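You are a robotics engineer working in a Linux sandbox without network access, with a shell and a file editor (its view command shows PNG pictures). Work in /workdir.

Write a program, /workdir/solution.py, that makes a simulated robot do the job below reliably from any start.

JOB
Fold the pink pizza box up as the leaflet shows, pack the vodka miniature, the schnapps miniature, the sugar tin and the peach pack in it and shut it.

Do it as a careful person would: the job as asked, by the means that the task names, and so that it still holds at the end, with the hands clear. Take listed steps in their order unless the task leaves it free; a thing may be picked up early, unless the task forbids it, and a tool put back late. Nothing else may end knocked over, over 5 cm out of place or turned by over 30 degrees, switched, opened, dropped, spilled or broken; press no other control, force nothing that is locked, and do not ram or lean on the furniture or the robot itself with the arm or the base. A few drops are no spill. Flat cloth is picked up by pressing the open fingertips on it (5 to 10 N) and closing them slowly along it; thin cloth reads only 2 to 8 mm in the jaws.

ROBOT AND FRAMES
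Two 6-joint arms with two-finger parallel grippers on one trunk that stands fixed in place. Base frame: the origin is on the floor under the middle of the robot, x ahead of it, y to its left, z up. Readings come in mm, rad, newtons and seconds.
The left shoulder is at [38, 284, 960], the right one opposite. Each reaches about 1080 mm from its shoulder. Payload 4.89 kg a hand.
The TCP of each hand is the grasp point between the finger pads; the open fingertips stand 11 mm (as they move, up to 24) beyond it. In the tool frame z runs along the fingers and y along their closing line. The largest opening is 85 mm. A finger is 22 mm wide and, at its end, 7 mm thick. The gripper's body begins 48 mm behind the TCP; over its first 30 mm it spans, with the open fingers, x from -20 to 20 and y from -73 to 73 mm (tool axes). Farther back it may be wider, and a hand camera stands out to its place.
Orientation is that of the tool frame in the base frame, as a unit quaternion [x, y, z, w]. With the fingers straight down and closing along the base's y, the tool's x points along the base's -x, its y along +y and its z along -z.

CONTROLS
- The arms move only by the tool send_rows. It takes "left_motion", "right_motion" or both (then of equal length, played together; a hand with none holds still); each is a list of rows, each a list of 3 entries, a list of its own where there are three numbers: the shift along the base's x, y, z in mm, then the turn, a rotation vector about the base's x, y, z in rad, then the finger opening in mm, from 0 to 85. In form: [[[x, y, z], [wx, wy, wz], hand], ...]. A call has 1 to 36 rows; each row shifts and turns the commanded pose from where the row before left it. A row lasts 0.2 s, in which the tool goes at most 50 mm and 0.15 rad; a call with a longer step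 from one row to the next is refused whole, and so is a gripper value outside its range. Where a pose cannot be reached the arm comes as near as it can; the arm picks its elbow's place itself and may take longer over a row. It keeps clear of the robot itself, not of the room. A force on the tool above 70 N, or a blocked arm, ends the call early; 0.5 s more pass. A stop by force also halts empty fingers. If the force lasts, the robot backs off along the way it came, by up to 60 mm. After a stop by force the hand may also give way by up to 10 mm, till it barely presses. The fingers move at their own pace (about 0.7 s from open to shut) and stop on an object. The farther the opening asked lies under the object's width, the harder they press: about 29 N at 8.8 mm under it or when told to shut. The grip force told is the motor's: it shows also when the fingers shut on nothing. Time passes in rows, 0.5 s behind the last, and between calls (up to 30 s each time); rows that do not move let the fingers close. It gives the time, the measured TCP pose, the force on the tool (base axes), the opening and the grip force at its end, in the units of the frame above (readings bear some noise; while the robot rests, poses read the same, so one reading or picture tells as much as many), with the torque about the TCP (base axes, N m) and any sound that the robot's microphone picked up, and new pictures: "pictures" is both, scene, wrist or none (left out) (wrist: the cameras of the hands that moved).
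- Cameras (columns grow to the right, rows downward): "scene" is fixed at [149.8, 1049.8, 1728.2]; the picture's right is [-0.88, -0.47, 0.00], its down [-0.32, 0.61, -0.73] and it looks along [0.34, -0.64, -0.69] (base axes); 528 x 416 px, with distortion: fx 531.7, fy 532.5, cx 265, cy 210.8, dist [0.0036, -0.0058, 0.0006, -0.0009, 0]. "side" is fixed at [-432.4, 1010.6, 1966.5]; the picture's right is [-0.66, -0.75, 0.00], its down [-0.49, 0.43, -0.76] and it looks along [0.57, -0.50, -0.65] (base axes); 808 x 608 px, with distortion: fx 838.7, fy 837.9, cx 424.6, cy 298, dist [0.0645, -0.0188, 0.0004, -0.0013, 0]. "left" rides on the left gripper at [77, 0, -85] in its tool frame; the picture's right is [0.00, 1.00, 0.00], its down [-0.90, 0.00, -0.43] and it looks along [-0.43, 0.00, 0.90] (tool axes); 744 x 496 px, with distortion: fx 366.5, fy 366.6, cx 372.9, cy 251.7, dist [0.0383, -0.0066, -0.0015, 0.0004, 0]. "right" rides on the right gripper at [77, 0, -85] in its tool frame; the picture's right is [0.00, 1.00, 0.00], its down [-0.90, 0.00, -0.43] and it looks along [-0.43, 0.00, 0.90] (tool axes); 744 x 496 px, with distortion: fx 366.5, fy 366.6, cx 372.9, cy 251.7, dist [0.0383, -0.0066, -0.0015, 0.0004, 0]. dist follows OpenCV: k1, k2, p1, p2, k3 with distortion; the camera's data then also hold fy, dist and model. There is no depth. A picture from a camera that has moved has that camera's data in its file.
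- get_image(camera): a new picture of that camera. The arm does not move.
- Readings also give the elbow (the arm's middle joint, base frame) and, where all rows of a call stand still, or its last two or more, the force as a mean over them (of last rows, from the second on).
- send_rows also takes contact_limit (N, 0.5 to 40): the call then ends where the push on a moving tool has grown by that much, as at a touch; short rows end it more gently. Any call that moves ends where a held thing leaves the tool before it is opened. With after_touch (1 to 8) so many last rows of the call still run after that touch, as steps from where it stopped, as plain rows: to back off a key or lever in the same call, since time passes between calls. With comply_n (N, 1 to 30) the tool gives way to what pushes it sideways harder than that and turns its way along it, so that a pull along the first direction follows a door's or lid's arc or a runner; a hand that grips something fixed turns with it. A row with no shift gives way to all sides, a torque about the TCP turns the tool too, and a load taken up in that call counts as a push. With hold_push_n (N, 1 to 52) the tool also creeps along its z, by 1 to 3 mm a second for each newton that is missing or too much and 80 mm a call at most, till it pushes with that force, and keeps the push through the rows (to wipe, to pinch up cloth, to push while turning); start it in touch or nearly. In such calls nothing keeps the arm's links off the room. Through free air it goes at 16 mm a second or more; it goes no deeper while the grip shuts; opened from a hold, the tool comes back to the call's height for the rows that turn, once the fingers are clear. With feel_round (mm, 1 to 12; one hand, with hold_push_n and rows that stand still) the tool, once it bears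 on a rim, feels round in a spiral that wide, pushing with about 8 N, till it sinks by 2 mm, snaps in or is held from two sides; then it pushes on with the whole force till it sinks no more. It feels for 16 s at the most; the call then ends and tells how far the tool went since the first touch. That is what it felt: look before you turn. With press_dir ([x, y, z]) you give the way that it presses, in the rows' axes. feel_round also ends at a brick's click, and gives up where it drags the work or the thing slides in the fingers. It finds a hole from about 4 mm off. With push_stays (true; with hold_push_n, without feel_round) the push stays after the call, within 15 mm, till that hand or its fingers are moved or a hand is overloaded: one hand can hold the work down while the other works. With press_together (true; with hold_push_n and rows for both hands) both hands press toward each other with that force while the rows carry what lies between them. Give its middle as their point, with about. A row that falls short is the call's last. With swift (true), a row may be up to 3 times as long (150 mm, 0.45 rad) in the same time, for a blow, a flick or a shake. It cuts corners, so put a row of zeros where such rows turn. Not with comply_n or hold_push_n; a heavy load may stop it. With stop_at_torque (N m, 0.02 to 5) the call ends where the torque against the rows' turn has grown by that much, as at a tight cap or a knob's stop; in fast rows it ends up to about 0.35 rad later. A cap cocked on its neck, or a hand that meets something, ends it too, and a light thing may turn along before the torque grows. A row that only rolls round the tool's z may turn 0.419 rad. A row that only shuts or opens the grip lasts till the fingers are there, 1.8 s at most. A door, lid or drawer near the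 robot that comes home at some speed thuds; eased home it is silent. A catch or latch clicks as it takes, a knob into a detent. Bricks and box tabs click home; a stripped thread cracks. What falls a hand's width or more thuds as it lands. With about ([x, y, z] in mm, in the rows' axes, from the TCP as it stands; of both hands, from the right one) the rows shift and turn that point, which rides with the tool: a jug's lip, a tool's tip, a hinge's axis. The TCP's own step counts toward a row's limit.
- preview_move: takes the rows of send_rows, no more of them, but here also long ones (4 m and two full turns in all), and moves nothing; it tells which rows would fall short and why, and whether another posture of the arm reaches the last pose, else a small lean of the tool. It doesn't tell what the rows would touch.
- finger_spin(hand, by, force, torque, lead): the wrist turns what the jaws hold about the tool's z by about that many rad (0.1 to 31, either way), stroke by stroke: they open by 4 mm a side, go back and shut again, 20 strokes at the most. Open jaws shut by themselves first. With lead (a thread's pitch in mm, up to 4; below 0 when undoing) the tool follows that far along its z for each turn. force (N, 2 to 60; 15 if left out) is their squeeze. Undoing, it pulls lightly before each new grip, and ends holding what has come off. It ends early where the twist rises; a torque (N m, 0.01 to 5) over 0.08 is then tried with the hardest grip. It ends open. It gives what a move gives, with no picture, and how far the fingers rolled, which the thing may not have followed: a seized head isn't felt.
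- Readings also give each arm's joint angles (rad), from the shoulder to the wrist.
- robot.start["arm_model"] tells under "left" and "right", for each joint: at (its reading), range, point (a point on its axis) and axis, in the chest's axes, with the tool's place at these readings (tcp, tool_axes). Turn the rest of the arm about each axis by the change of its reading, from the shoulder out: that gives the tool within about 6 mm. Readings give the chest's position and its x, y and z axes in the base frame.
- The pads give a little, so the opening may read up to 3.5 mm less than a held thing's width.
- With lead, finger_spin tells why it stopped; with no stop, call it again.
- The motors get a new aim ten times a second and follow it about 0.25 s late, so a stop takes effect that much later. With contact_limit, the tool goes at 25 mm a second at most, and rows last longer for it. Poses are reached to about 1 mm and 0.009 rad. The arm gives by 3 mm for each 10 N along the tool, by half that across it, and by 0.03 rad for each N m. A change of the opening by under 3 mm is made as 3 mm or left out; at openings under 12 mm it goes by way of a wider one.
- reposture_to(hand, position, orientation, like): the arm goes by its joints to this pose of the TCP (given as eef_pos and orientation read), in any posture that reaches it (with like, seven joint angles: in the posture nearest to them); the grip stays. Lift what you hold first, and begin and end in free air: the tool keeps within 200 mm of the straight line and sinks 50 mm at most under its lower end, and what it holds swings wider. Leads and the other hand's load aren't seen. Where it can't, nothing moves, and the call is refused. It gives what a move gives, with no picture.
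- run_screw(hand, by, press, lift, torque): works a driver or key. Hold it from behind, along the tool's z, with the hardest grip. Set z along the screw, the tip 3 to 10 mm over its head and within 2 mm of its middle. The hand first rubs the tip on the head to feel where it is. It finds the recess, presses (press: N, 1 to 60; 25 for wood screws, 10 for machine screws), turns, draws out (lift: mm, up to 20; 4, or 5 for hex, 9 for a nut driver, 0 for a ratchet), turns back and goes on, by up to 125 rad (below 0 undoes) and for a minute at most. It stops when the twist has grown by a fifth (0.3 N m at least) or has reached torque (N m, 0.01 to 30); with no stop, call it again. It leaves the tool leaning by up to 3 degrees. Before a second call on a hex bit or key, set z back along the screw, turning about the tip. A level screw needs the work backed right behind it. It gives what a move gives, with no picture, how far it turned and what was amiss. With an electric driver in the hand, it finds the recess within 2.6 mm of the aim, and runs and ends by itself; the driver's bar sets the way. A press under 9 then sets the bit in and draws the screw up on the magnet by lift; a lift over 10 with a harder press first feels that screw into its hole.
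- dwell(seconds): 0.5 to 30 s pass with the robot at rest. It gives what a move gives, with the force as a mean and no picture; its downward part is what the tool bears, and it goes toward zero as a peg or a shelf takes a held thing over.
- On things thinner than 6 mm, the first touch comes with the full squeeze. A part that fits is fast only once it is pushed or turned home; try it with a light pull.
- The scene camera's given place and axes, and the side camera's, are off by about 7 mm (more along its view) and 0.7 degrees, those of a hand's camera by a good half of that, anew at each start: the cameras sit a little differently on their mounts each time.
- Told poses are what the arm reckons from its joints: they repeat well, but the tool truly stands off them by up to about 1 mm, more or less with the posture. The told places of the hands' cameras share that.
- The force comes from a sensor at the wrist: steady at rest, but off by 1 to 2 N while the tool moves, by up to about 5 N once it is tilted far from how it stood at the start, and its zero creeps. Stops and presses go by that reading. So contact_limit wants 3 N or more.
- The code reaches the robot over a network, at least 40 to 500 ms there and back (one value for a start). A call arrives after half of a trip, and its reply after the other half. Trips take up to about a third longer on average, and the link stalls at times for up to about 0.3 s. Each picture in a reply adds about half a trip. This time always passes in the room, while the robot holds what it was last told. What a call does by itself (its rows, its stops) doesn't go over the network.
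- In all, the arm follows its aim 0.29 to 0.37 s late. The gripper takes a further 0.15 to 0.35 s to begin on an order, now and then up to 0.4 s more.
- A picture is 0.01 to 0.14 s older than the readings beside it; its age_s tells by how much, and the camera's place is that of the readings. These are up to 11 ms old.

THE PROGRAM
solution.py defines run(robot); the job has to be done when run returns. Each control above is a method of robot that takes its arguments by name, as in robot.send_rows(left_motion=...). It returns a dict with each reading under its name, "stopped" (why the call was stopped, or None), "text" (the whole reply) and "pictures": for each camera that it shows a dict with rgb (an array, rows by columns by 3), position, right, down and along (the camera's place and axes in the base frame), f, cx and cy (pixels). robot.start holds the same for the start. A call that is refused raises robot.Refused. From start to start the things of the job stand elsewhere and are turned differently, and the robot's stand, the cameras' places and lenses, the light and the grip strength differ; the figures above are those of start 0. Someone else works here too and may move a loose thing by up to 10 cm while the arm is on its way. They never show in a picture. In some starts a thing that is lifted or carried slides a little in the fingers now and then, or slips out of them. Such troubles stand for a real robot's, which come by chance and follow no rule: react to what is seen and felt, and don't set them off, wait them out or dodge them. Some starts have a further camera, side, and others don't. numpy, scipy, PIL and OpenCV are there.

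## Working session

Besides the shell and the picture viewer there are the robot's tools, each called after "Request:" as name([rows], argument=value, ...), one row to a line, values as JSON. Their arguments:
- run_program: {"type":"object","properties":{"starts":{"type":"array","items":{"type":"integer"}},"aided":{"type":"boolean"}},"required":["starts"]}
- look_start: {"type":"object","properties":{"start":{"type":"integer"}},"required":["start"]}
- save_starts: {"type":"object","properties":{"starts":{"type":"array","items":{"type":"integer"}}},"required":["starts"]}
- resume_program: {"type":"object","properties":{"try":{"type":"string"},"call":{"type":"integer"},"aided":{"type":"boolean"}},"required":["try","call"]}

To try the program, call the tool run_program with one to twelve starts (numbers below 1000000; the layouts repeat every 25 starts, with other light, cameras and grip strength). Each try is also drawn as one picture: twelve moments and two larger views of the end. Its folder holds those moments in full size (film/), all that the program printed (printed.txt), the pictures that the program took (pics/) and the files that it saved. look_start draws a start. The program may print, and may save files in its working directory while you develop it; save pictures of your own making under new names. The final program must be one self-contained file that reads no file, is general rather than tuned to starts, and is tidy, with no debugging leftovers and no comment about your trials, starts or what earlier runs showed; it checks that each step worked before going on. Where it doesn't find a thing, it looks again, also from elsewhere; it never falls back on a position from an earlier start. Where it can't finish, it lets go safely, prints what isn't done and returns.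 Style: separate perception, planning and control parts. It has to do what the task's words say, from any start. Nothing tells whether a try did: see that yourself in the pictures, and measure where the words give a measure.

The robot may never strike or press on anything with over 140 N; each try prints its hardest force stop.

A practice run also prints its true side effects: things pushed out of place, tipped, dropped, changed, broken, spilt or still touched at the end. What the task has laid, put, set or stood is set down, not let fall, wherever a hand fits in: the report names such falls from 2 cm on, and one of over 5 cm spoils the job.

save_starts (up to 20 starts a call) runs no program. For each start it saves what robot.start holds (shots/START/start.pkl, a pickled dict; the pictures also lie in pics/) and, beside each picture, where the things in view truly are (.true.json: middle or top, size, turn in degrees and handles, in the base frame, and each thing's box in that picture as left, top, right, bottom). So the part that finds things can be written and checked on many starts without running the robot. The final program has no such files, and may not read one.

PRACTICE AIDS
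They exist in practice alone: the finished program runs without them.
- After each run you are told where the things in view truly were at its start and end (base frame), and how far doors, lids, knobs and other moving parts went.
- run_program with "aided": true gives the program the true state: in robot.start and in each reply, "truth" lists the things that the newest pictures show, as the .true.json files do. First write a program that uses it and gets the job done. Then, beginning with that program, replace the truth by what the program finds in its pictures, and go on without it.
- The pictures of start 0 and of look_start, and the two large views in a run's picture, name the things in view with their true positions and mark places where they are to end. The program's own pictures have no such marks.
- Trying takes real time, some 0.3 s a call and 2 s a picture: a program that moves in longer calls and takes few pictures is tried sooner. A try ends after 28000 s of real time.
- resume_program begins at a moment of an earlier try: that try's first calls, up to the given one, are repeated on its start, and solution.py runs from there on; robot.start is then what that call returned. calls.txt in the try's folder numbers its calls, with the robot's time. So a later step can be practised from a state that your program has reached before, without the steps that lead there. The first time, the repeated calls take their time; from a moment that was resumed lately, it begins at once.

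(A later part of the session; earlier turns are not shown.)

Request:
run_program(starts=[6,18,20,16], aided=true)

```text
start 6: the program ran to its end; ended at 618 s after 258 calls; force stops 0; side effects: kit box is still touched; picture: runs/034_start6/film.png
truly, at the start (base frame, mm): pink pizza box middle [567.0, 277.0, 741.0], turned 52.0 degrees; vodka miniature middle [725.0, 63.0, 750.0], turned -45.0 degrees; pink pizza box inside top [566.0, 278.0, 743.0], turned 52.0 degrees; schnapps miniature middle [679.0, -52.0, 750.0], turned 38.0 degrees; sugar tin middle [909.0, 36.0, 750.0], turned 108.0 degrees; peach pack middle [702.0, -198.0, 750.0], turned -124.0 degrees; pink pizza box right side middle [646.0, 376.0, 741.0], turned to 0.0 degrees (shut 90.0, open 0.0); pink pizza box right front ear middle [738.0, 303.0, 741.0], turned to -0.0 degrees (shut 90.0, open 0.0); pink pizza box right back ear middle [555.0, 448.0, 741.0], turned to 0.0 degrees (shut 90.0, open 0.0); pink pizza box front wall middle [658.0, 205.0, 741.0], turned to -0.0 degrees (shut 90.0, open 0.0); pink pizza box back wall middle [476.0, 350.0, 741.0], turned to -0.0 degrees (shut 90.0, open 0.0); leaflet middle [829.0, 498.0, 873.0], turned -58.0 degrees; pink pizza box wall top middle [680.0, 188.0, 741.0], turned to -0.0 degrees (shut 90.0, open 0.0); pink pizza box inner wall middle [702.0, 171.0, 741.0], turned to -0.0 degrees (shut 90.0, open 0.0); pink pizza box left side middle [489.0, 179.0, 741.0], turned to 0.0 degrees (shut 90.0, open 0.0); pink pizza box right lid wing middle [459.0, 512.0, 741.0], turned to 0.0 degrees (shut 90.0, open 0.0)
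truly, at the end (base frame, mm): pink pizza box middle [640.0, 224.0, 741.0], turned 51.0 degrees; vodka miniature middle [725.0, 63.0, 750.0], turned -45.0 degrees; pink pizza box inside top [638.0, 225.0, 743.0], turned 51.0 degrees; schnapps miniature middle [679.0, -52.0, 750.0], turned 38.0 degrees; sugar tin middle [909.0, 36.0, 750.0], turned 108.0 degrees; peach pack middle [702.0, -198.0, 750.0], turned -124.0 degrees; pink pizza box inner wall middle [706.0, 171.0, 768.0], turned to 99.0 degrees (shut 90.0, open 0.0); pink pizza box front wall middle [711.0, 167.0, 766.0], turned to 89.5 degrees (shut 90.0, open 0.0); pink pizza box wall top middle [709.0, 169.0, 791.0], turned to 80.1 degrees (shut 90.0, open 0.0); pink pizza box right front ear middle [754.0, 225.0, 766.0], turned to 89.6 degrees (shut 90.0, open 0.0); pink pizza box left front ear middle [664.0, 112.0, 766.0], turned to 89.6 degrees (shut 90.0, open 0.0); pink pizza box right side middle [703.0, 303.0, 766.0], turned to 90.1 degrees (shut 90.0, open 0.0); pink pizza box left side middle [576.0, 145.0, 766.0], turned to 89.8 degrees (shut 90.0, open 0.0); pink pizza box lid flap middle [379.0, 431.0, 748.0], turned to 18.1 degrees (shut 90.0, open 0.0); pink pizza box lid middle [462.0, 366.0, 741.0], turned to -0.0 degrees (shut 90.0, open 0.0); pink pizza box right back ear middle [615.0, 339.0, 766.0], turned to 84.2 degrees (shut 90.0, open 0.0)
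truly, parts that move: pink pizza box right side turns from 90 (shut) to 0 (open) degrees: 0 at the start, 0 to 152.9 on the way, 90.1 at the end; pink pizza box right front ear turns from 90 (shut) to 0 (open) degrees: -0 at the start, -52.4 to 139.8 on the way, 89.6 at the end; pink pizza box right back ear turns from 90 (shut) to 0 (open) degrees: 0 at the start, -52.4 to 142.6 on the way, 84.2 at the end; pink pizza box front wall turns from 90 (shut) to 0 (open) degrees: -0 at the start, -0 to 90.7 on the way, 89.5 at the end; pink pizza box back wall turns from 90 (shut) to 0 (open) degrees: -0 at the start, -0.3 to -0 on the way, -0 at the end; pink pizza box wall top turns from 90 (shut) to 0 (open) degrees: -0 at the start, -0 to 98.2 on the way, 80.1 at the end; pink pizza box inner wall turns from 90 (shut) to 0 (open) degrees: -0 at the start, -0 to 109.7 on the way, 99 at the end; pink pizza box left side turns from 90 (shut) to 0 (open) degrees: 0 at the start, 0 to 150.5 on the way, 89.8 at the end
EXC Failure('the left arm fell short: out of reach')
calls 258 cpu 5

start 18: the program ran to its end; ended at 91 s after 49 calls; force stops 1, the hardest at 70 N; side effects: kit box is still touched; picture: runs/034_start18/film.png
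truly, at the start (base frame, mm): pink pizza box middle [774.0, 200.0, 741.0], turned 18.0 degrees; vodka miniature middle [822.0, -77.0, 750.0], turned -49.0 degrees; pink pizza box inside top [773.0, 201.0, 743.0], turned 18.0 degrees; schnapps miniature middle [920.0, -117.0, 750.0], turned 14.0 degrees; sugar tin middle [990.0, 39.0, 750.0], turned -153.0 degrees; peach pack middle [1011.0, -104.0, 750.0], turned -12.0 degrees; pink pizza box left back ear middle [618.0, 270.0, 741.0], turned to 0.0 degrees (shut 90.0, open 0.0); pink pizza box left side middle [654.0, 160.0, 741.0], turned to 0.0 degrees (shut 90.0, open 0.0); pink pizza box left lid wing middle [592.0, 383.0, 741.0], turned to 0.0 degrees (shut 90.0, open 0.0); pink pizza box back wall middle [738.0, 310.0, 741.0], turned to -0.0 degrees (shut 90.0, open 0.0); pink pizza box lid middle [703.0, 416.0, 741.0], turned to 0.0 degrees (shut 90.0, open 0.0); pink pizza box left front ear middle [691.0, 49.0, 741.0], turned to -0.0 degrees (shut 90.0, open 0.0); pink pizza box front wall middle [810.0, 89.0, 741.0], turned to -0.0 degrees (shut 90.0, open 0.0); pink pizza box lid flap middle [670.0, 517.0, 741.0], turned to 0.0 degrees (shut 90.0, open 0.0); pink pizza box right back ear middle [858.0, 349.0, 741.0], turned to 0.0 degrees (shut 90.0, open 0.0); pink pizza box wall top middle [819.0, 62.0, 741.0], turned to -0.0 degrees (shut 90.0, open 0.0)
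truly, at the end (base frame, mm): pink pizza box middle [777.0, 201.0, 741.0], turned 18.0 degrees; vodka miniature middle [822.0, -77.0, 750.0], turned -49.0 degrees; pink pizza box inside top [777.0, 202.0, 743.0], turned 18.0 degrees; schnapps miniature middle [920.0, -117.0, 750.0], turned 14.0 degrees; sugar tin middle [990.0, 39.0, 750.0], turned -153.0 degrees; peach pack middle [1011.0, -104.0, 750.0], turned -12.0 degrees; pink pizza box left side middle [658.0, 162.0, 749.0], turned to 16.8 degrees (shut 90.0, open 0.0); pink pizza box right side middle [897.0, 240.0, 742.0], turned to 1.0 degrees (shut 90.0, open 0.0); pink pizza box left back ear middle [623.0, 272.0, 749.0], turned to -0.0 degrees (shut 90.0, open 0.0); pink pizza box right back ear middle [861.0, 350.0, 742.0], turned to 0.0 degrees (shut 90.0, open 0.0); pink pizza box left front ear middle [694.0, 50.0, 749.0], turned to -0.1 degrees (shut 90.0, open 0.0); pink pizza box right front ear middle [933.0, 128.0, 742.0], turned to 0.0 degrees (shut 90.0, open 0.0); pink pizza box back wall middle [741.0, 311.0, 742.0], turned to 0.1 degrees (shut 90.0, open 0.0); pink pizza box front wall middle [813.0, 90.0, 742.0], turned to 0.1 degrees (shut 90.0, open 0.0); pink pizza box wall top middle [822.0, 64.0, 742.0], turned to -0.0 degrees (shut 90.0, open 0.0); pink pizza box inner wall middle [830.0, 38.0, 742.0], turned to -0.0 degrees (shut 90.0, open 0.0)
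truly, parts that move: pink pizza box left back ear turns from 90 (shut) to 0 (open) degrees: 0 at the start, 0 to 0 on the way, -0 at the end; pink pizza box left side turns from 90 (shut) to 0 (open) degrees: 0 at the start, 0 to 40.5 on the way, 16.8 at the end; pink pizza box left lid wing turns from 90 (shut) to 0 (open) degrees: 0 at the start, 0 to 0 on the way, 0 at the end; pink pizza box back wall turns from 90 (shut) to 0 (open) degrees: -0 at the start, -0 to 0.1 on the way, 0.1 at the end; pink pizza box lid turns from 90 (shut) to 0 (open) degrees: 0 at the start, 0 to 0 on the way, -0 at the end; pink pizza box left front ear turns from 90 (shut) to 0 (open) degrees: -0 at the start, -0.1 to -0 on the way, -0.1 at the end; pink pizza box front wall turns from 90 (shut) to 0 (open) degrees: -0 at the start, -0 to 0.1 on the way, 0.1 at the end; pink pizza box lid flap turns from 90 (shut) to 0 (open) degrees: 0 at the start, 0 to 0 on the way, 0 at the end
EXC Failure('the right arm fell short: stopped in row 3 (left hand): the force on the tool passed its limit at 70 N (the readings are from after the stop); the commanded pose is now the measured one')
calls 49 cpu 2

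start 20: the program ran to its end; ended at 337 s after 150 calls; force stops 0; side effects: kit box is still touched; picture: runs/034_start20/film.png
truly, at the start (base frame, mm): pink pizza box middle [789.0, 142.0, 741.0], turned 45.0 degrees; vodka miniature middle [866.0, -138.0, 750.0], turned -68.0 degrees; pink pizza box inside top [788.0, 143.0, 743.0], turned 45.0 degrees; schnapps miniature middle [857.0, -274.0, 750.0], turned -2.0 degrees; sugar tin middle [1012.0, -24.0, 750.0], turned 147.0 degrees; peach pack middle [1012.0, -170.0, 750.0], turned -57.0 degrees; pink pizza box lid middle [629.0, 303.0, 741.0], turned to 0.0 degrees (shut 90.0, open 0.0); pink pizza box back wall middle [707.0, 224.0, 741.0], turned to -0.0 degrees (shut 90.0, open 0.0); pink pizza box left lid wing middle [544.0, 224.0, 741.0], turned to 0.0 degrees (shut 90.0, open 0.0); pink pizza box left back ear middle [618.0, 135.0, 741.0], turned to 0.0 degrees (shut 90.0, open 0.0); pink pizza box lid flap middle [554.0, 379.0, 741.0], turned to 0.0 degrees (shut 90.0, open 0.0); pink pizza box right lid wing middle [709.0, 387.0, 741.0], turned to 0.0 degrees (shut 90.0, open 0.0); pink pizza box right back ear middle [797.0, 313.0, 741.0], turned to 0.0 degrees (shut 90.0, open 0.0); pink pizza box left side middle [699.0, 53.0, 741.0], turned to 0.0 degrees (shut 90.0, open 0.0); pink pizza box right side middle [878.0, 230.0, 741.0], turned to 0.0 degrees (shut 90.0, open 0.0); pink pizza box left front ear middle [782.0, -30.0, 741.0], turned to -0.0 degrees (shut 90.0, open 0.0)
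truly, at the end (base frame, mm): pink pizza box middle [787.0, 142.0, 741.0], turned 44.0 degrees; vodka miniature middle [866.0, -138.0, 750.0], turned -68.0 degrees; pink pizza box inside top [786.0, 144.0, 743.0], turned 44.0 degrees; schnapps miniature middle [857.0, -274.0, 750.0], turned -2.0 degrees; sugar tin middle [1012.0, -24.0, 750.0], turned 147.0 degrees; peach pack middle [1012.0, -170.0, 750.0], turned -57.0 degrees; pink pizza box back wall middle [707.0, 226.0, 741.0], turned to 0.0 degrees (shut 90.0, open 0.0); pink pizza box inner wall middle [904.0, 21.0, 758.0], turned to 0.3 degrees (shut 90.0, open 0.0); pink pizza box wall top middle [887.0, 39.0, 747.0], turned to 19.9 degrees (shut 90.0, open 0.0); pink pizza box left side middle [713.0, 71.0, 766.0], turned to 87.3 degrees (shut 90.0, open 0.0); pink pizza box front wall middle [868.0, 59.0, 743.0], turned to 4.6 degrees (shut 90.0, open 0.0); pink pizza box right side middle [862.0, 214.0, 766.0], turned to 85.5 degrees (shut 90.0, open 0.0); pink pizza box left front ear middle [798.0, 25.0, 767.0], turned to 83.4 degrees (shut 90.0, open 0.0); pink pizza box right front ear middle [905.0, 128.0, 768.0], turned to 81.9 degrees (shut 90.0, open 0.0); pink pizza box right back ear middle [786.0, 301.0, 765.0], turned to -12.6 degrees (shut 90.0, open 0.0); pink pizza box left back ear middle [628.0, 147.0, 766.0], turned to -19.3 degrees (shut 90.0, open 0.0)
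truly, parts that move: pink pizza box lid turns from 90 (shut) to 0 (open) degrees: 0 at the start, 0 to 0 on the way, -0 at the end; pink pizza box back wall turns from 90 (shut) to 0 (open) degrees: -0 at the start, -0 to 0.1 on the way, 0 at the end; pink pizza box left lid wing turns from 90 (shut) to 0 (open) degrees: 0 at the start, 0 to 0 on the way, 0 at the end; pink pizza box left back ear turns from 90 (shut) to 0 (open) degrees: 0 at the start, -41.8 to 0 on the way, -19.3 at the end; pink pizza box lid flap turns from 90 (shut) to 0 (open) degrees: 0 at the start, 0 to 0 on the way, 0 at the end; pink pizza box right lid wing turns from 90 (shut) to 0 (open) degrees: 0 at the start, 0 to 0 on the way, 0 at the end; pink pizza box right back ear turns from 90 (shut) to 0 (open) degrees: 0 at the start, -27.9 to 0 on the way, -12.6 at the end; pink pizza box left side turns from 90 (shut) to 0 (open) degrees: 0 at the start, 0 to 150 on the way, 87.3 at the end
EXC Failure('the front wall did not come up')
calls 150 cpu 4

start 16: the program ran to its end; ended at 315 s after 125 calls; force stops 1, the hardest at 78 N; side effects: kit box is still touched; kit box inner is still touched; picture: runs/034_start16/film.png
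truly, at the start (base frame, mm): pink pizza box middle [696.0, 216.0, 741.0], turned 46.0 degrees; vodka miniature middle [632.0, -60.0, 750.0], turned -23.0 degrees; pink pizza box inside top [695.0, 218.0, 743.0], turned 46.0 degrees; schnapps miniature middle [699.0, -203.0, 750.0], turned -160.0 degrees; sugar tin middle [896.0, 43.0, 750.0], turned 67.0 degrees; peach pack middle [790.0, -219.0, 750.0], turned -176.0 degrees; pink pizza box back wall middle [612.0, 297.0, 741.0], turned to -0.0 degrees (shut 90.0, open 0.0); pink pizza box left back ear middle [525.0, 206.0, 741.0], turned to 0.0 degrees (shut 90.0, open 0.0); pink pizza box lid middle [533.0, 374.0, 741.0], turned to 0.0 degrees (shut 90.0, open 0.0); pink pizza box right back ear middle [700.0, 387.0, 741.0], turned to 0.0 degrees (shut 90.0, open 0.0); pink pizza box left side middle [608.0, 126.0, 741.0], turned to 0.0 degrees (shut 90.0, open 0.0); pink pizza box right side middle [784.0, 307.0, 741.0], turned to 0.0 degrees (shut 90.0, open 0.0); pink pizza box left lid wing middle [450.0, 293.0, 741.0], turned to 0.0 degrees (shut 90.0, open 0.0); pink pizza box right lid wing middle [611.0, 460.0, 741.0], turned to 0.0 degrees (shut 90.0, open 0.0); pink pizza box front wall middle [780.0, 136.0, 741.0], turned to -0.0 degrees (shut 90.0, open 0.0); leaflet middle [897.0, 424.0, 873.0], turned -59.0 degrees
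truly, at the end (base frame, mm): pink pizza box middle [701.0, 215.0, 741.0], turned 46.0 degrees; vodka miniature middle [632.0, -60.0, 750.0], turned -23.0 degrees; pink pizza box inside top [700.0, 216.0, 743.0], turned 46.0 degrees; schnapps miniature middle [699.0, -203.0, 750.0], turned -160.0 degrees; sugar tin middle [896.0, 43.0, 750.0], turned 67.0 degrees; peach pack middle [790.0, -219.0, 750.0], turned -176.0 degrees; pink pizza box inner wall middle [749.0, 169.0, 782.0], turned to 24.6 degrees (shut 90.0, open 0.0); pink pizza box wall top middle [767.0, 151.0, 791.0], turned to 91.1 degrees (shut 90.0, open 0.0); pink pizza box front wall middle [768.0, 149.0, 766.0], turned to 85.6 degrees (shut 90.0, open 0.0); pink pizza box back wall middle [618.0, 296.0, 741.0], turned to -0.0 degrees (shut 90.0, open 0.0); pink pizza box right front ear middle [815.0, 204.0, 765.0], turned to 89.5 degrees (shut 90.0, open 0.0); pink pizza box right side middle [772.0, 287.0, 766.0], turned to 91.2 degrees (shut 90.0, open 0.0); pink pizza box right back ear middle [696.0, 373.0, 766.0], turned to -19.0 degrees (shut 90.0, open 0.0); pink pizza box left back ear middle [531.0, 206.0, 749.0], turned to -0.0 degrees (shut 90.0, open 0.0); pink pizza box left side middle [614.0, 125.0, 749.0], turned to 17.8 degrees (shut 90.0, open 0.0); pink pizza box left front ear middle [698.0, 43.0, 749.0], turned to -0.0 degrees (shut 90.0, open 0.0)
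truly, parts that move: pink pizza box back wall turns from 90 (shut) to 0 (open) degrees: -0 at the start, -0 to 0.1 on the way, -0 at the end; pink pizza box left back ear turns from 90 (shut) to 0 (open) degrees: 0 at the start, 0 to 0 on the way, -0 at the end; pink pizza box lid turns from 90 (shut) to 0 (open) degrees: 0 at the start, 0 to 0 on the way, -0 at the end; pink pizza box right back ear turns from 90 (shut) to 0 (open) degrees: 0 at the start, -41.3 to 0 on the way, -19 at the end; pink pizza box left side turns from 90 (shut) to 0 (open) degrees: 0 at the start, 0 to 42.7 on the way, 17.8 at the end; pink pizza box right side turns from 90 (shut) to 0 (open) degrees: 0 at the start, 0 to 150 on the way, 91.2 at the end; pink pizza box left lid wing turns from 90 (shut) to 0 (open) degrees: 0 at the start, 0 to 0 on the way, 0 at the end; pink pizza box right lid wing turns from 90 (shut) to 0 (open) degrees: 0 at the start, 0 to 0 on the way, 0 at the end
EXC Failure('the right arm fell short: stopped in row 25 (right hand): the force on the tool passed its limit at 78 N (the readings are from after the stop); the commanded pose is now the measured one')
calls 125 cpu 3
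```

```bash
cd /workdir && wc -l src/*.py && cat src/a_model.py src/b_see.py
```

```text
  120 src/a_model.py
  217 src/b_see.py
  192 src/c_plan.py
   86 src/d_control.py
  318 src/e_job.py
  933 total
"""Fold the pizza box from its flat blank, pack the four things into it and shut it.

Lengths are in mm, angles in degrees, forces in N.  The box frame has its origin on the
table under the middle of the box's floor, x toward the right side and y toward the lid.
"""
import re
from collections import namedtuple
from dataclasses import dataclass, field, replace

import cv2
import numpy as np
from scipy.ndimage import gaussian_filter1d, map_coordinates
from scipy.optimize import least_squares
from scipy.spatial.transform import Rotation

HANDS = ('left', 'right')
UP = np.array([0.0, 0.0, 1.0])


class Failure(Exception):
    """A step did not work."""


# ======================================================================================
# Geometry and the model of the blank
# ======================================================================================

def vec(x, y, z=0.0):
    return np.array([x, y, z], float)


def heading(azimuth):
    return vec(np.cos(np.radians(azimuth)), np.sin(np.radians(azimuth)))


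def azimuth_of(direction):
    return float(np.degrees(np.arctan2(direction[1], direction[0])))


def turned(degrees):
    """Rotation matrix of a rotation vector given in degrees."""
    return Rotation.from_rotvec(np.radians(degrees)).as_matrix()


Panel = namedtuple('Panel', 'parent hinge outward outline')


def blank_panels():
    """The flat blank.  A panel folds up about a line through hinge, across its outward azimuth."""
    def strip(parent, y0, y1, half0, half1=None):
        half1 = half1 or half0
        return Panel(parent, (0, y0), 90 if y1 > y0 else 270,
                     [(-half0, y0), (half0, y0), (half1, y1), (-half1, y1)])

    panels = {
        'floor': strip(None, -91.5, 91.5, 101.5),
        'front wall': strip('floor', -91.5, -140.7, 103),
        'wall top': strip('front wall', -140.7, -147.4, 98.5),
        'inner wall': strip('wall top', -147.4, -195, 98.5, 96),
        'back wall': strip('floor', 91.5, 140.6, 101.5),
        'lid': strip('back wall', 140.6, 313.6, 97),
        'flap': strip('lid', 313.6, 354, 92, 80),
    }
    paired = {
        'side': ('floor', (101.5, 0), 0, [(101.5, -88.2), (150.5, -88.2), (150.5, 88.2), (101.5, 88.2)]),
        'front ear': ('{} side', (0, -88.2), 270,
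                      [(104.5, -88.2), (148.5, -88.2), (148.5, -128), (138.5, -148), (104.5, -148)]),
        'back ear': ('{} side', (0, 88.2), 90,
                     [(104.5, 88.2), (148.5, 88.2), (148.5, 124), (138.5, 144), (104.5, 144)]),
        'tab': ('inner wall', (0, -195), 270, [(40, -195), (73, -195), (71, -198), (42, -198)]),
        'wing': ('lid', (97, 0), 0, [(97, 147), (105, 148.5), (115, 154), (123, 163), (131, 176),
                                     (138, 191), (138, 291), (97, 306)]),
    }
    for side, sign in (('right', 1), ('left', -1)):
        for name, (parent, (hx, hy), outward, outline) in paired.items():
            panels[f'{side} {name}'] = Panel(parent.format(side), (sign * hx, hy), (90 + sign * (outward - 90)) % 360,
                                             [(sign * x, y) for x, y in outline])
    return panels


PANELS = blank_panels()
CARD = 3.0              # thickness of the card; the creases lie at half of it
USUAL_TABLE = 740.0     # first guess of the table's height, which is then measured


@dataclass
class Box:
    """Where the box stands and how far each crease is folded."""
    origin: np.ndarray
    yaw: float
    angles: dict = field(default_factory=dict)

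    def place(self, point):
        """A point of the box frame in the base frame."""
        return self.origin + np.asarray(point, float) @ turned(UP * self.yaw).T

    def local(self, point):
        return (np.asarray(point, float) - self.origin) @ turned(UP * self.yaw)

    def folded(self, angles):
        return replace(self, angles={**self.angles, **angles})

    def frames(self):
        """For each panel, the rotation and shift from the flat blank to the base frame."""
        frames = {None: (turned(UP * self.yaw), self.origin)}
        for name, panel in PANELS.items():
            rotation, shift = frames[panel.parent]
            if self.angles.get(name):
                hinge = vec(*panel.hinge, CARD / 2)
                fold = turned(heading(panel.outward - 90) * self.angles[name])
                rotation, shift = rotation @ fold, shift + rotation @ (hinge - fold @ hinge)
            frames[name] = rotation, shift
        return [frames[name] for name in PANELS]

    def carry(self, panel_numbers, points):
        """Points of the flat blank, each on the panel with the given number, in the base frame."""
        rotations, shifts = map(np.array, zip(*self.frames()))
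        return np.einsum('nij,...nj->...ni', rotations[panel_numbers], points) + shifts[panel_numbers]


# ======================================================================================
# Perception
# ======================================================================================

class View:
    """A picture with its camera.  mount is the camera's error: a shift and a turn in its own axes."""

    def __init__(self, camera, picture, mount=np.zeros(6)):
        self.camera = camera
        self.mount = mount
        self.rgb = cv2.GaussianBlur(np.asarray(picture['rgb'], np.float32), (0, 0), 0.8)
        self.told_position = np.array(picture['position'], float)
        self.told_axes = Rotation.from_matrix(np.c_[picture['right'], picture['down'], picture['along']]).as_matrix()
        self.focal = np.array([picture['f'], picture.get('fy', picture['f'])])
        self.centre = np.array([picture['cx'], picture['cy']])
        self.distortion = picture.get('dist', [0] * 5)
        red, green, blue = np.moveaxis(self.rgb, 2, 0)
        glare = np.maximum(green - 150, 0) / 1000       # overexposed card turns white
        self.pinkness = (red + blue - 2 * green) / (red + blue + 2 * green + 80) + glare
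        self.brightness = self.rgb.max(axis=2)

    def pose(self, mount=None):
        mount = self.mount if mount is None else mount
        return self.told_position + self.told_axes @ mount[:3], self.told_axes @ turned(mount[3:])

    def project(self, points, mount=None):
        position, axes = self.pose(mount)
        local = (points - position) @ axes
        x, y = np.moveaxis(np.clip(local[..., :2] / np.maximum(local[..., 2:], 1), -20, 20), -1, 0)
        k1, k2, p1, p2, k3 = self.distortion
        r2 = np.minimum(x * x + y * y, 2.5)
        radial = 1 + r2 * (k1 + r2 * (k2 + r2 * k3)) + 2 * (p1 * y + p2 * x)
        return np.stack([x * radial + p2 * r2, y * radial + p1 * r2], -1) * self.focal + self.centre

    def from_above(self, image, points):
        """The image resampled at a grid of points of the room; NaN where the picture ends."""
        pixels = self.project(points).astype(np.float32)
        return cv2.remap(image, pixels, None, cv2.INTER_LINEAR, borderValue=(np.nan,) * 4)


def sample(image, pixels):
    return map_coordinates(image, [pixels[..., 1], pixels[..., 0]], order=1, cval=np.nan)


def level_grid(centre, half, cell):
    """A square, level grid of points: rows run along y, columns along x."""
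    x, y = np.meshgrid(*[np.arange(-half, half + cell / 2, cell)] * 2)
    return centre + np.stack([x, y, np.zeros_like(x)], -1)


def rim_points(spacing=5.0):
    """Points along the rims of all panels: panel numbers, places and directions on the flat blank."""
    numbers, places, directions = [], [], []
    for number, panel in enumerate(PANELS.values()):
        corners = [vec(x, y, CARD / 2) for x, y in panel.outline]
        for a, b in zip(corners, corners[1:] + corners[:1]):
            length = np.linalg.norm(b - a)
            count = int(length / spacing)
            for k in range(1, count):
                numbers.append(number)
                places.append(a + (b - a) * k / count)
                directions.append((b - a) / length)
    return np.array(numbers), np.array(places), np.array(directions)


RIM = rim_points()
Outline = namedtuple('Outline', 'panels points pixels normals')


def silhouette(box, view):
    mask = np.zeros(view.pinkness.shape, np.uint8)
    for panel, (rotation, shift) in zip(PANELS.values(), box.frames()):
        corners = np.array([(x, y, z) for x, y in panel.outline for z in (0, CARD)]) @ rotation.T + shift
        cv2.fillConvexPoly(mask, cv2.convexHull(np.round(view.project(corners) * 8).astype(np.int32)), 1, shift=3)
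    return mask.astype(np.float32)


def expected_outline(box, view):
    """The rim points that should part card from background in the picture, with outward normals."""
    numbers, places, directions = RIM
    middle, ahead, upper = view.project(box.carry(numbers, np.array([places, places + directions, places + UP])))
    normals = (ahead - middle)[:, ::-1] * [1, -1]
    normals /= np.linalg.norm(normals, axis=1, keepdims=True) + 1e-9
    mask = silhouette(box, view)
    step = sum(sample(mask, middle - k * normals) - sample(mask, middle + k * normals) for k in (5, 9)) / 2
    normals *= np.sign(np.nan_to_num(step))[:, None]
    points = places + np.outer(np.sum((upper - middle) * normals, axis=1) > 0, UP * CARD / 2)
    keep = np.abs(step) > 0.95
    numbers, points = numbers[keep], points[keep]
    return Outline(numbers, points, view.project(box.carry(numbers, points)), normals[keep])


def seen_outline(box, view, span):
    """The expected outline, moved onto the card's edge where one shows within span pixels."""
    expected = expected_outline(box, view)
    offsets = np.arange(-span - 4, span + 4.1, 0.5)
    lines = expected.pixels[:, None] + offsets[:, None] * expected.normals[:, None]
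    along = expected.normals[:, None, ::-1] * [1, -1]
    profiles = np.mean([sample(view.pinkness, lines + k * along) for k in (-2, 0, 2)], axis=0)
    profiles = np.minimum(profiles, 0.13)
    slopes = np.nan_to_num(-gaussian_filter1d(profiles, 2.0, axis=1, order=1))
    best = 8 + np.argmax(slopes[:, 8:-8], axis=1)
    rows = np.arange(len(best))
    before, peak, after = (slopes[rows, best + k] for k in (-1, 0, 1))
    shift = offsets[best] + 0.25 * (after - before) / np.maximum(2 * peak - before - after, 1e-9)
    inside, outside = profiles[rows, best - 8], profiles[rows, best + 8]
    keep = ((peak >= np.maximum(before, after)) & (inside > 0.04) & (inside - outside > 0.035)
            & (sample(view.brightness, lines[rows, best + 8]) > 40))
    pixels = expected.pixels + shift[:, None] * expected.normals
    return Outline(expected.panels[keep], expected.points[keep], pixels[keep], expected.normals[keep])


def outline_errors(box, view, outline, mount=None):
    pixels = view.project(box.carry(outline.panels, outline.points), mount)
    return np.sum((pixels - outline.pixels) * outline.normals, axis=1)


def agreement(box, views):
    """The share of the expected outline that the pictures bear out."""
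    expected = sum(len(expected_outline(box, view).panels) for view in views)
    return sum(len(seen_outline(box, view, 2).panels) for view in views) / max(expected, 60)


def fit_box(box, views, loose=None, spans=(14, 7, 3)):
    """Fit the box's place to the pictures, and the angles in loose, each as uncertain as given there."""
    loose = loose or {}
    scales = np.array([10, 10, 3, *loose.values()], float)

    def changed(x):
        dx, dy, dyaw, *folds = x * scales
        angles = {name: box.angles.get(name, 0) + fold for name, fold in zip(loose, folds)}
        return replace(box, origin=box.origin + vec(dx, dy), yaw=box.yaw + dyaw).folded(angles)

    def errors(x, outlines):
        return np.concatenate([x] + [outline_errors(changed(x), *pair) for pair in zip(views, outlines)])

    x = np.zeros(len(scales))
    for span in spans:
        outlines = [seen_outline(changed(x), view, span) for view in views]
        x = least_squares(errors, x, args=(outlines,), loss='cauchy', f_scale=span / 4, max_nfev=15).x
    return changed(x)


def calibrate(box, views, height_doubt):
    """Fit the flat blank's place, the table's height and each camera's mount to several views."""
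    cameras = sorted({view.camera for view in views})
    scales = np.array([30, 30, height_doubt, 10] + ([2.5] * 3 + [0.25] * 3) * len(cameras))

    def changed(x):
        values = x * scales
        return (replace(box, origin=box.origin + values[:3], yaw=box.yaw + values[3]),
                dict(zip(cameras, values[4:].reshape(-1, 6))))

    def errors(x, outlines):
        moved, mounts = changed(x)
        return np.concatenate([np.repeat(x, 100) / 3] + [outline_errors(moved, view, outline, mounts[view.camera])
                                                         for view, outline in zip(views, outlines)])

    x = np.zeros(len(scales))
    for span in (20, 10, 5, 3):
        outlines = [seen_outline(changed(x)[0], view, span) for view in views]
        x = least_squares(errors, x, args=(outlines,), loss='soft_l1', f_scale=span / 4, max_nfev=15).x
        for view in views:
            view.mount = changed(x)[1][view.camera]
    return changed(x)


def search_box(box, views, half, turns, cell=5.0):
    """The place within half of the box's present one, turned by one of turns, that best fits the pictures."""
    radius = 380
    grid = level_grid(box.origin, half + radius, cell)
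    slopes = np.zeros(grid.shape[:2] + (2,), np.float32)
    for view in views:
        pinkness = view.from_above(np.clip(view.pinkness, 0, 0.11), grid)
        slopes += np.nan_to_num(np.stack(np.gradient(pinkness), -1))
    slopes = cv2.GaussianBlur(slopes, (0, 0), 1.2)
    eye = views[0].pose()[0]
    shadows = []
    for panel, (rotation, shift) in zip(PANELS.values(), box.frames()):
        rays = np.array([vec(x, y) for x, y in panel.outline]) @ rotation.T + shift - eye
        shadows.append(eye + rays * (box.origin[2] - eye[2]) / np.minimum(rays[:, 2:], -20) - box.origin)
    found = []
    for turn in turns:
        shape = np.zeros((int(2 * radius / cell) + 1,) * 2, np.uint8)
        for shadow in shadows:
            corners = ((shadow @ turned(UP * turn).T)[:, :2] + radius) / cell
            cv2.fillPoly(shape, [np.round(corners * 8).astype(np.int32)], 1, shift=3)
        template = np.stack(np.gradient(shape.astype(np.float32)), -1)
        _, score, _, (column, row) = cv2.minMaxLoc(cv2.matchTemplate(slopes, template, cv2.TM_CCORR))
        found.append((score, column * cell - half, row * cell - half, turn))
    _, dx, dy, turn = max(found)
    return replace(box, origin=box.origin + vec(dx, dy), yaw=box.yaw + turn)




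Wall = namedtuple('Wall', 'normal offset')


def find_wall(views, centre, cell=4.0):
    """The wall at the table's right end: the line about centre where beige turns into grey."""
    grid = level_grid(centre, 400, cell)
    slopes = np.zeros(grid.shape)
    for view in views:
        red, green, blue = np.moveaxis(view.rgb, 2, 0)
        plain = (view.brightness > 50) & (np.abs(red - green) < 0.2 * green)
        warmth = np.where(plain, (red + green - 2 * blue) / (red + green + 2 * blue + 1), np.nan)
        by_y, by_x = np.gradient(cv2.GaussianBlur(view.from_above(warmth, grid), (7, 7), 1.5))
        slopes[..., :2] += np.clip(np.nan_to_num(np.stack([by_x, by_y], -1)), -0.02, 0.02)
    found = []
    for azimuth in range(60, 170):
        normal = heading(azimuth)
        steps, edges = np.histogram((grid - centre) @ normal, np.arange(-300, 301, cell), weights=slopes @ normal)
        steps = gaussian_filter1d(steps, 1.0)
        found.append((steps.min(), azimuth, centre @ normal + edges[steps.argmin()] + cell / 2))
    _, azimuth, offset = min(found)
    return Wall(heading(azimuth), offset)
```

```bash
cd /workdir && cat src/c_plan.py src/d_control.py
```

```text
# ======================================================================================
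# Planning
# ======================================================================================

SHOULDERS = {'left': vec(60, 420, 960), 'right': vec(60, -420, 960)}
FINGERS_DOWN = np.diag([1.0, -1.0, -1.0])
WIDE = 85.0             # the largest opening
CLEAR = 110.0           # height of the fingertips on the way from one place to another


def tool_rotation(spin, roll, pitch):
    return Rotation.from_euler('ZXY', [spin, -roll, pitch], degrees=True).as_matrix() @ FINGERS_DOWN


def tool_angles(rotation):
    """The inverse of tool_rotation."""
    spin, roll, pitch = Rotation.from_matrix(rotation @ FINGERS_DOWN).as_euler('ZXY', degrees=True)
    return wrist_spin(spin), -roll, pitch


def wrist_spin(spin):
    """The spin within the one turn that the wrist can make."""
    return (spin - 10) % 360 + 10


@dataclass(frozen=True)
class Aim:
    """A pose of a hand.

    point is the middle between the fingertips or, if finger is given, the inner edge of
    the fingertip that lies toward that azimuth.  spin is the azimuth of the camera's side.
    The wrist leans toward the camera by pitch and along the closing line by roll.
    """
    point: np.ndarray
    spin: float
    opening: float = 0.0
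    finger: float = None
    roll: float = 0.0
    pitch: float = 0.0

    def leaning(self, angle, toward):
        pitch, roll, _ = heading(toward - self.spin) * angle
        return replace(self, roll=self.roll + roll, pitch=self.pitch + pitch)

    def at(self, point):
        return replace(self, point=point)

    def shifted(self, shift):
        return self.at(self.point + shift)

    def at_height(self, height):
        return self.at(vec(*self.point[:2], height))

    def placed(self, box):
        """An aim of the box frame in the base frame."""
        return replace(self, point=box.place(self.point), spin=wrist_spin(self.spin + box.yaw),
                       finger=None if self.finger is None else self.finger + box.yaw)

    def angles(self):
        return np.array([self.spin, self.roll, self.pitch])

    def rotation(self):
        return tool_rotation(*self.angles())

    def tip(self):
        """Where point lies in the tool frame; the fingers swing forward as they close."""
        side = 0 if self.finger is None else np.sign(np.sin(np.radians(self.spin - self.finger)))
        return vec(0, side * self.opening / 2, np.sqrt(57.15 ** 2 - (self.opening / 2 - 5.5) ** 2) - 33)

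    def tcp(self):
        return self.point - self.rotation() @ self.tip()


def forearm_end(hand, aim):
    """Where the forearm meets the wrist when the hand is at the aim."""
    side = 1 if hand == 'left' else -1
    along_tool = aim.rotation()[:, 2]
    wrist = aim.tcp() - 242 * along_tool
    outward = wrist - SHOULDERS[hand]
    skew = np.degrees(np.arcsin(min(1, 134 / np.hypot(*outward[:2]))))
    shoulder_axis = heading(azimuth_of(outward) + side * skew + 90)
    link = np.cross(shoulder_axis, along_tool)
    return wrist + 100 * link / np.linalg.norm(link) + side * 134 * shoulder_axis


def within_reach(hand, aim):
    return np.linalg.norm(forearm_end(hand, aim) - SHOULDERS[hand]) <= 800


def reachable(hand, aim):
    """The aim, leaning toward the shoulder as far as its reach needs.

    An aim for one finger only leans about the closing line, which keeps the pad in its
    plane, and rises by as much as the fingertip's corner sinks.
    """
    toward = azimuth_of(SHOULDERS[hand] - aim.point)
    if aim.finger is not None:
        toward = aim.spin + 180 * round((toward - aim.spin) / 180)
    for angle in np.arange(0, 45, 0.5):
        leaning = aim.leaning(angle, toward)
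        if within_reach(hand, leaning):
            return leaning.shifted(UP * 11 * np.sin(np.radians(angle)) * (aim.finger is not None))
    raise Failure(f'the {hand} hand does not reach {aim.point.round()}')


Pose = namedtuple('Pose', 'tcp angles opening')


def blend(start, end, share):
    """Tool angles between two others.  The lean changes evenly as seen from the room."""
    spin = start[0] + share * (end[0] - start[0])
    first, last = (turned(UP * (angles[0] - spin)) @ vec(angles[2], angles[1]) for angles in (start, end))
    pitch, roll, _ = first + share * (last - first)
    return np.array([spin, roll, pitch])


def spread(start, aims, step):
    """One pose for each row on the way through the aims, the fingertips going straight."""
    poses = [start]
    for aim in aims:
        tcp, angles, _ = poses[-1]
        point = tcp + tool_rotation(*angles) @ aim.tip()
        shift = aim.point - point
        swing = np.degrees(np.linalg.norm((aim.rotation() - tool_rotation(*angles))[:, 2]))
        count = int(max(np.linalg.norm(shift) / step, np.hypot(aim.spin - angles[0], swing) / 7)) + 1
        for share in np.arange(1, count + 1) / count:
            between = blend(angles, aim.angles(), share)
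            poses.append(Pose(point + share * shift - tool_rotation(*between) @ aim.tip(), between, aim.opening))
    return poses[1:]


def parking(hand, table):
    place = vec(380, 620) if hand == 'left' else vec(420, -150)
    return Aim(place + UP * (table + 200), 180 if hand == 'left' else 220, WIDE)


SURVEY = {
    'left': [Aim(vec(20, -60, 150), 90, WIDE), Aim(vec(0, 200, 240), 90, WIDE), Aim(vec(-30, 230, 120), 180, WIDE),
             Aim(vec(0, 200, 130), 270, WIDE), Aim(vec(0, 30, 250), 200, WIDE)],
    'right': [Aim(vec(-60, -120, 130), 90, WIDE), Aim(vec(-60, 20, 240), 110, WIDE), Aim(vec(-70, -60, 120), 180, WIDE),
              Aim(vec(-60, -110, 220), 270, WIDE), Aim(vec(-90, 90, 120), 270, WIDE)],
}


@dataclass(frozen=True)
class Crease:
    """A crease that lies on the table, with a panel of the given length beyond it, and the hand's spin there."""
    point: np.ndarray
    outward: float
    length: float
    spin: float

    def aim(self, angle, inset, opening=WIDE, tilt=3.5):
        """The fingertip under the panel, inset from its free edge, when it is folded by angle."""
        cos, sin, _ = heading(angle)
        radius, half = self.length - inset, CARD / 2
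        point = self.point + heading(self.outward) * (radius * cos + half * sin) + UP * (half + radius * sin - half * cos)
        return Aim(point, self.spin, opening, self.outward).leaning(tilt, self.outward)

    def arc(self, count, angles, insets, openings=WIDE):
        """count aims; angles, insets and openings are each one value or a pair of first and last."""
        values = (np.linspace(*np.broadcast_to(value, 2), count) for value in (angles, insets, openings))
        return [self.aim(*each) for each in zip(*values)]


FINGER_CORNERS = np.array([(x * a, y * b, z) for x, y, z in ((11, 7, 0), (10, 14, -8), (10, 14, -22))
                           for a in (-1, 1) for b in (-1, 1)])


def touching(aim, direction):
    """The aim, moved so that the shut fingers end at its point in the given direction."""
    return aim.shifted(-direction * np.max(FINGER_CORNERS @ aim.rotation().T @ direction))


def ear_sweep(side, end, spin, angles):
    """Shut fingers at the outer face of the ear in the corner with the signs side (x) and end (y)."""
    aims = []
    for angle in angles:
        cos, sin, _ = heading(angle)
        inward = vec(-side * cos, -end * sin)
        point = vec(side * (103 - 42 * sin), end * (88.2 + 42 * cos), np.interp(angle, [30, 85], [23, 29]))
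        aims.append(touching(Aim(point - inward * CARD / 2, spin).leaning(6, 90 - 50 * side), inward))
    return aims


def lid_point(swing, along, inside, x=0.0):
    """A point along the lid from its hinge and inside of it, when the lid has swung up from the table."""
    wall = heading(np.interp(swing, [0, 36, 112], [0, 20, 90]))
    y, z, _ = vec(91.5, CARD / 2) + 49.1 * wall + along * heading(swing) + inside * heading(swing + 90)
    return vec(x, y, z)


# ======================================================================================
# Control
# ======================================================================================

def row_between(a, b):
    turn = Rotation.from_matrix(tool_rotation(*b.angles) @ tool_rotation(*a.angles).T).as_rotvec()
    return [(b.tcp - a.tcp).tolist(), turn.tolist(), float(b.opening)]


class Arms:
    """The two hands, moved through aims in the base frame."""

    def __init__(self, robot):
        self.robot = robot
        self.reading = robot.start
        self.clicks = 0
        self.commanded = {hand: self.measured(hand, WIDE) for hand in HANDS}

    def measured(self, hand, opening):
        rotation = Rotation.from_quat(self.reading[f'{hand}_orientation']).as_matrix()
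        return Pose(np.array(self.reading[f'{hand}_eef_pos'], float), np.array(tool_angles(rotation)), opening)

    def force(self, hand):
        return np.array(self.reading[f'{hand}_force'], float)

    def width(self, hand):
        return self.reading[f'{hand}_grip_width']

    def present(self, hand, finger=None):
        """The aim that the hand was last given."""
        tcp, (spin, roll, pitch), opening = self.commanded[hand]
        aim = Aim(tcp, spin, opening, finger, roll, pitch)
        return aim.shifted(aim.rotation() @ aim.tip())

    def resync(self, hand):
        self.commanded[hand] = self.measured(hand, self.commanded[hand].opening)

    def note(self, reply):
        self.reading = reply
        self.clicks += sum(line.count('click') for line in reply['text'].splitlines() if line.startswith('heard'))

    def move(self, hand, aims, step=40.0, rest=0, **options):
        """Go through the aims by step mm a row, then rest for some rows.  Tells whether a touch ended it."""
        poses = spread(self.commanded[hand], aims, step)
        poses += (poses[-1:] or [self.commanded[hand]]) * rest
        while poses:
            batch = poses[:36]
            rows = [row_between(a, b) for a, b in zip([self.commanded[hand]] + batch, batch)]
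            self.note(self.robot.send_rows(**{f'{hand}_motion': rows}, **options))
            text, done = self.reading['text'], len(batch)
            self.commanded[hand] = batch[-1]
            if self.reading['stopped'] or 'out of reach' in text:
                self.resync(hand)
                if 'as much as was asked' in text:
                    return True
                if 'held thing left' not in text:
                    raise Failure(f"the {hand} arm fell short: {self.reading['stopped'] or 'out of reach'}")
                done = max(1, int(re.search(r'stopped in row (\d+)', text)[1]))
            poses = poses[done:]
        return False

    def travel(self, hand, aims, step=40.0):
        """A move that ends in free air, where the measured pose is the commanded one."""
        self.move(hand, aims, step, rest=2)
        self.resync(hand)

    def press(self, hand, aims, direction, force, rest=0, **options):
        """A move during which the hand keeps pushing along direction."""
        self.move(hand, aims, rest=rest, hold_push_n=force, press_dir=direction.tolist(), **options)
        pose = self.commanded[hand]
        stiffness = 2.0 if abs(direction[2]) > 0.5 else 3.3
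        crept = self.measured(hand, pose.opening).tcp - self.force(hand) / stiffness - pose.tcp
        self.commanded[hand] = pose._replace(tcp=pose.tcp + direction * (crept @ direction))

    def grip(self, hand, opening, rest=2):
        """Move the fingers alone."""
        self.commanded[hand] = self.commanded[hand]._replace(opening=opening)
        self.move(hand, [], rest=rest)

    def wait(self, seconds):
        self.note(self.robot.dwell(seconds=seconds))

    def picture(self, camera):
        return self.robot.get_image(camera=camera)['pictures'][camera]
```

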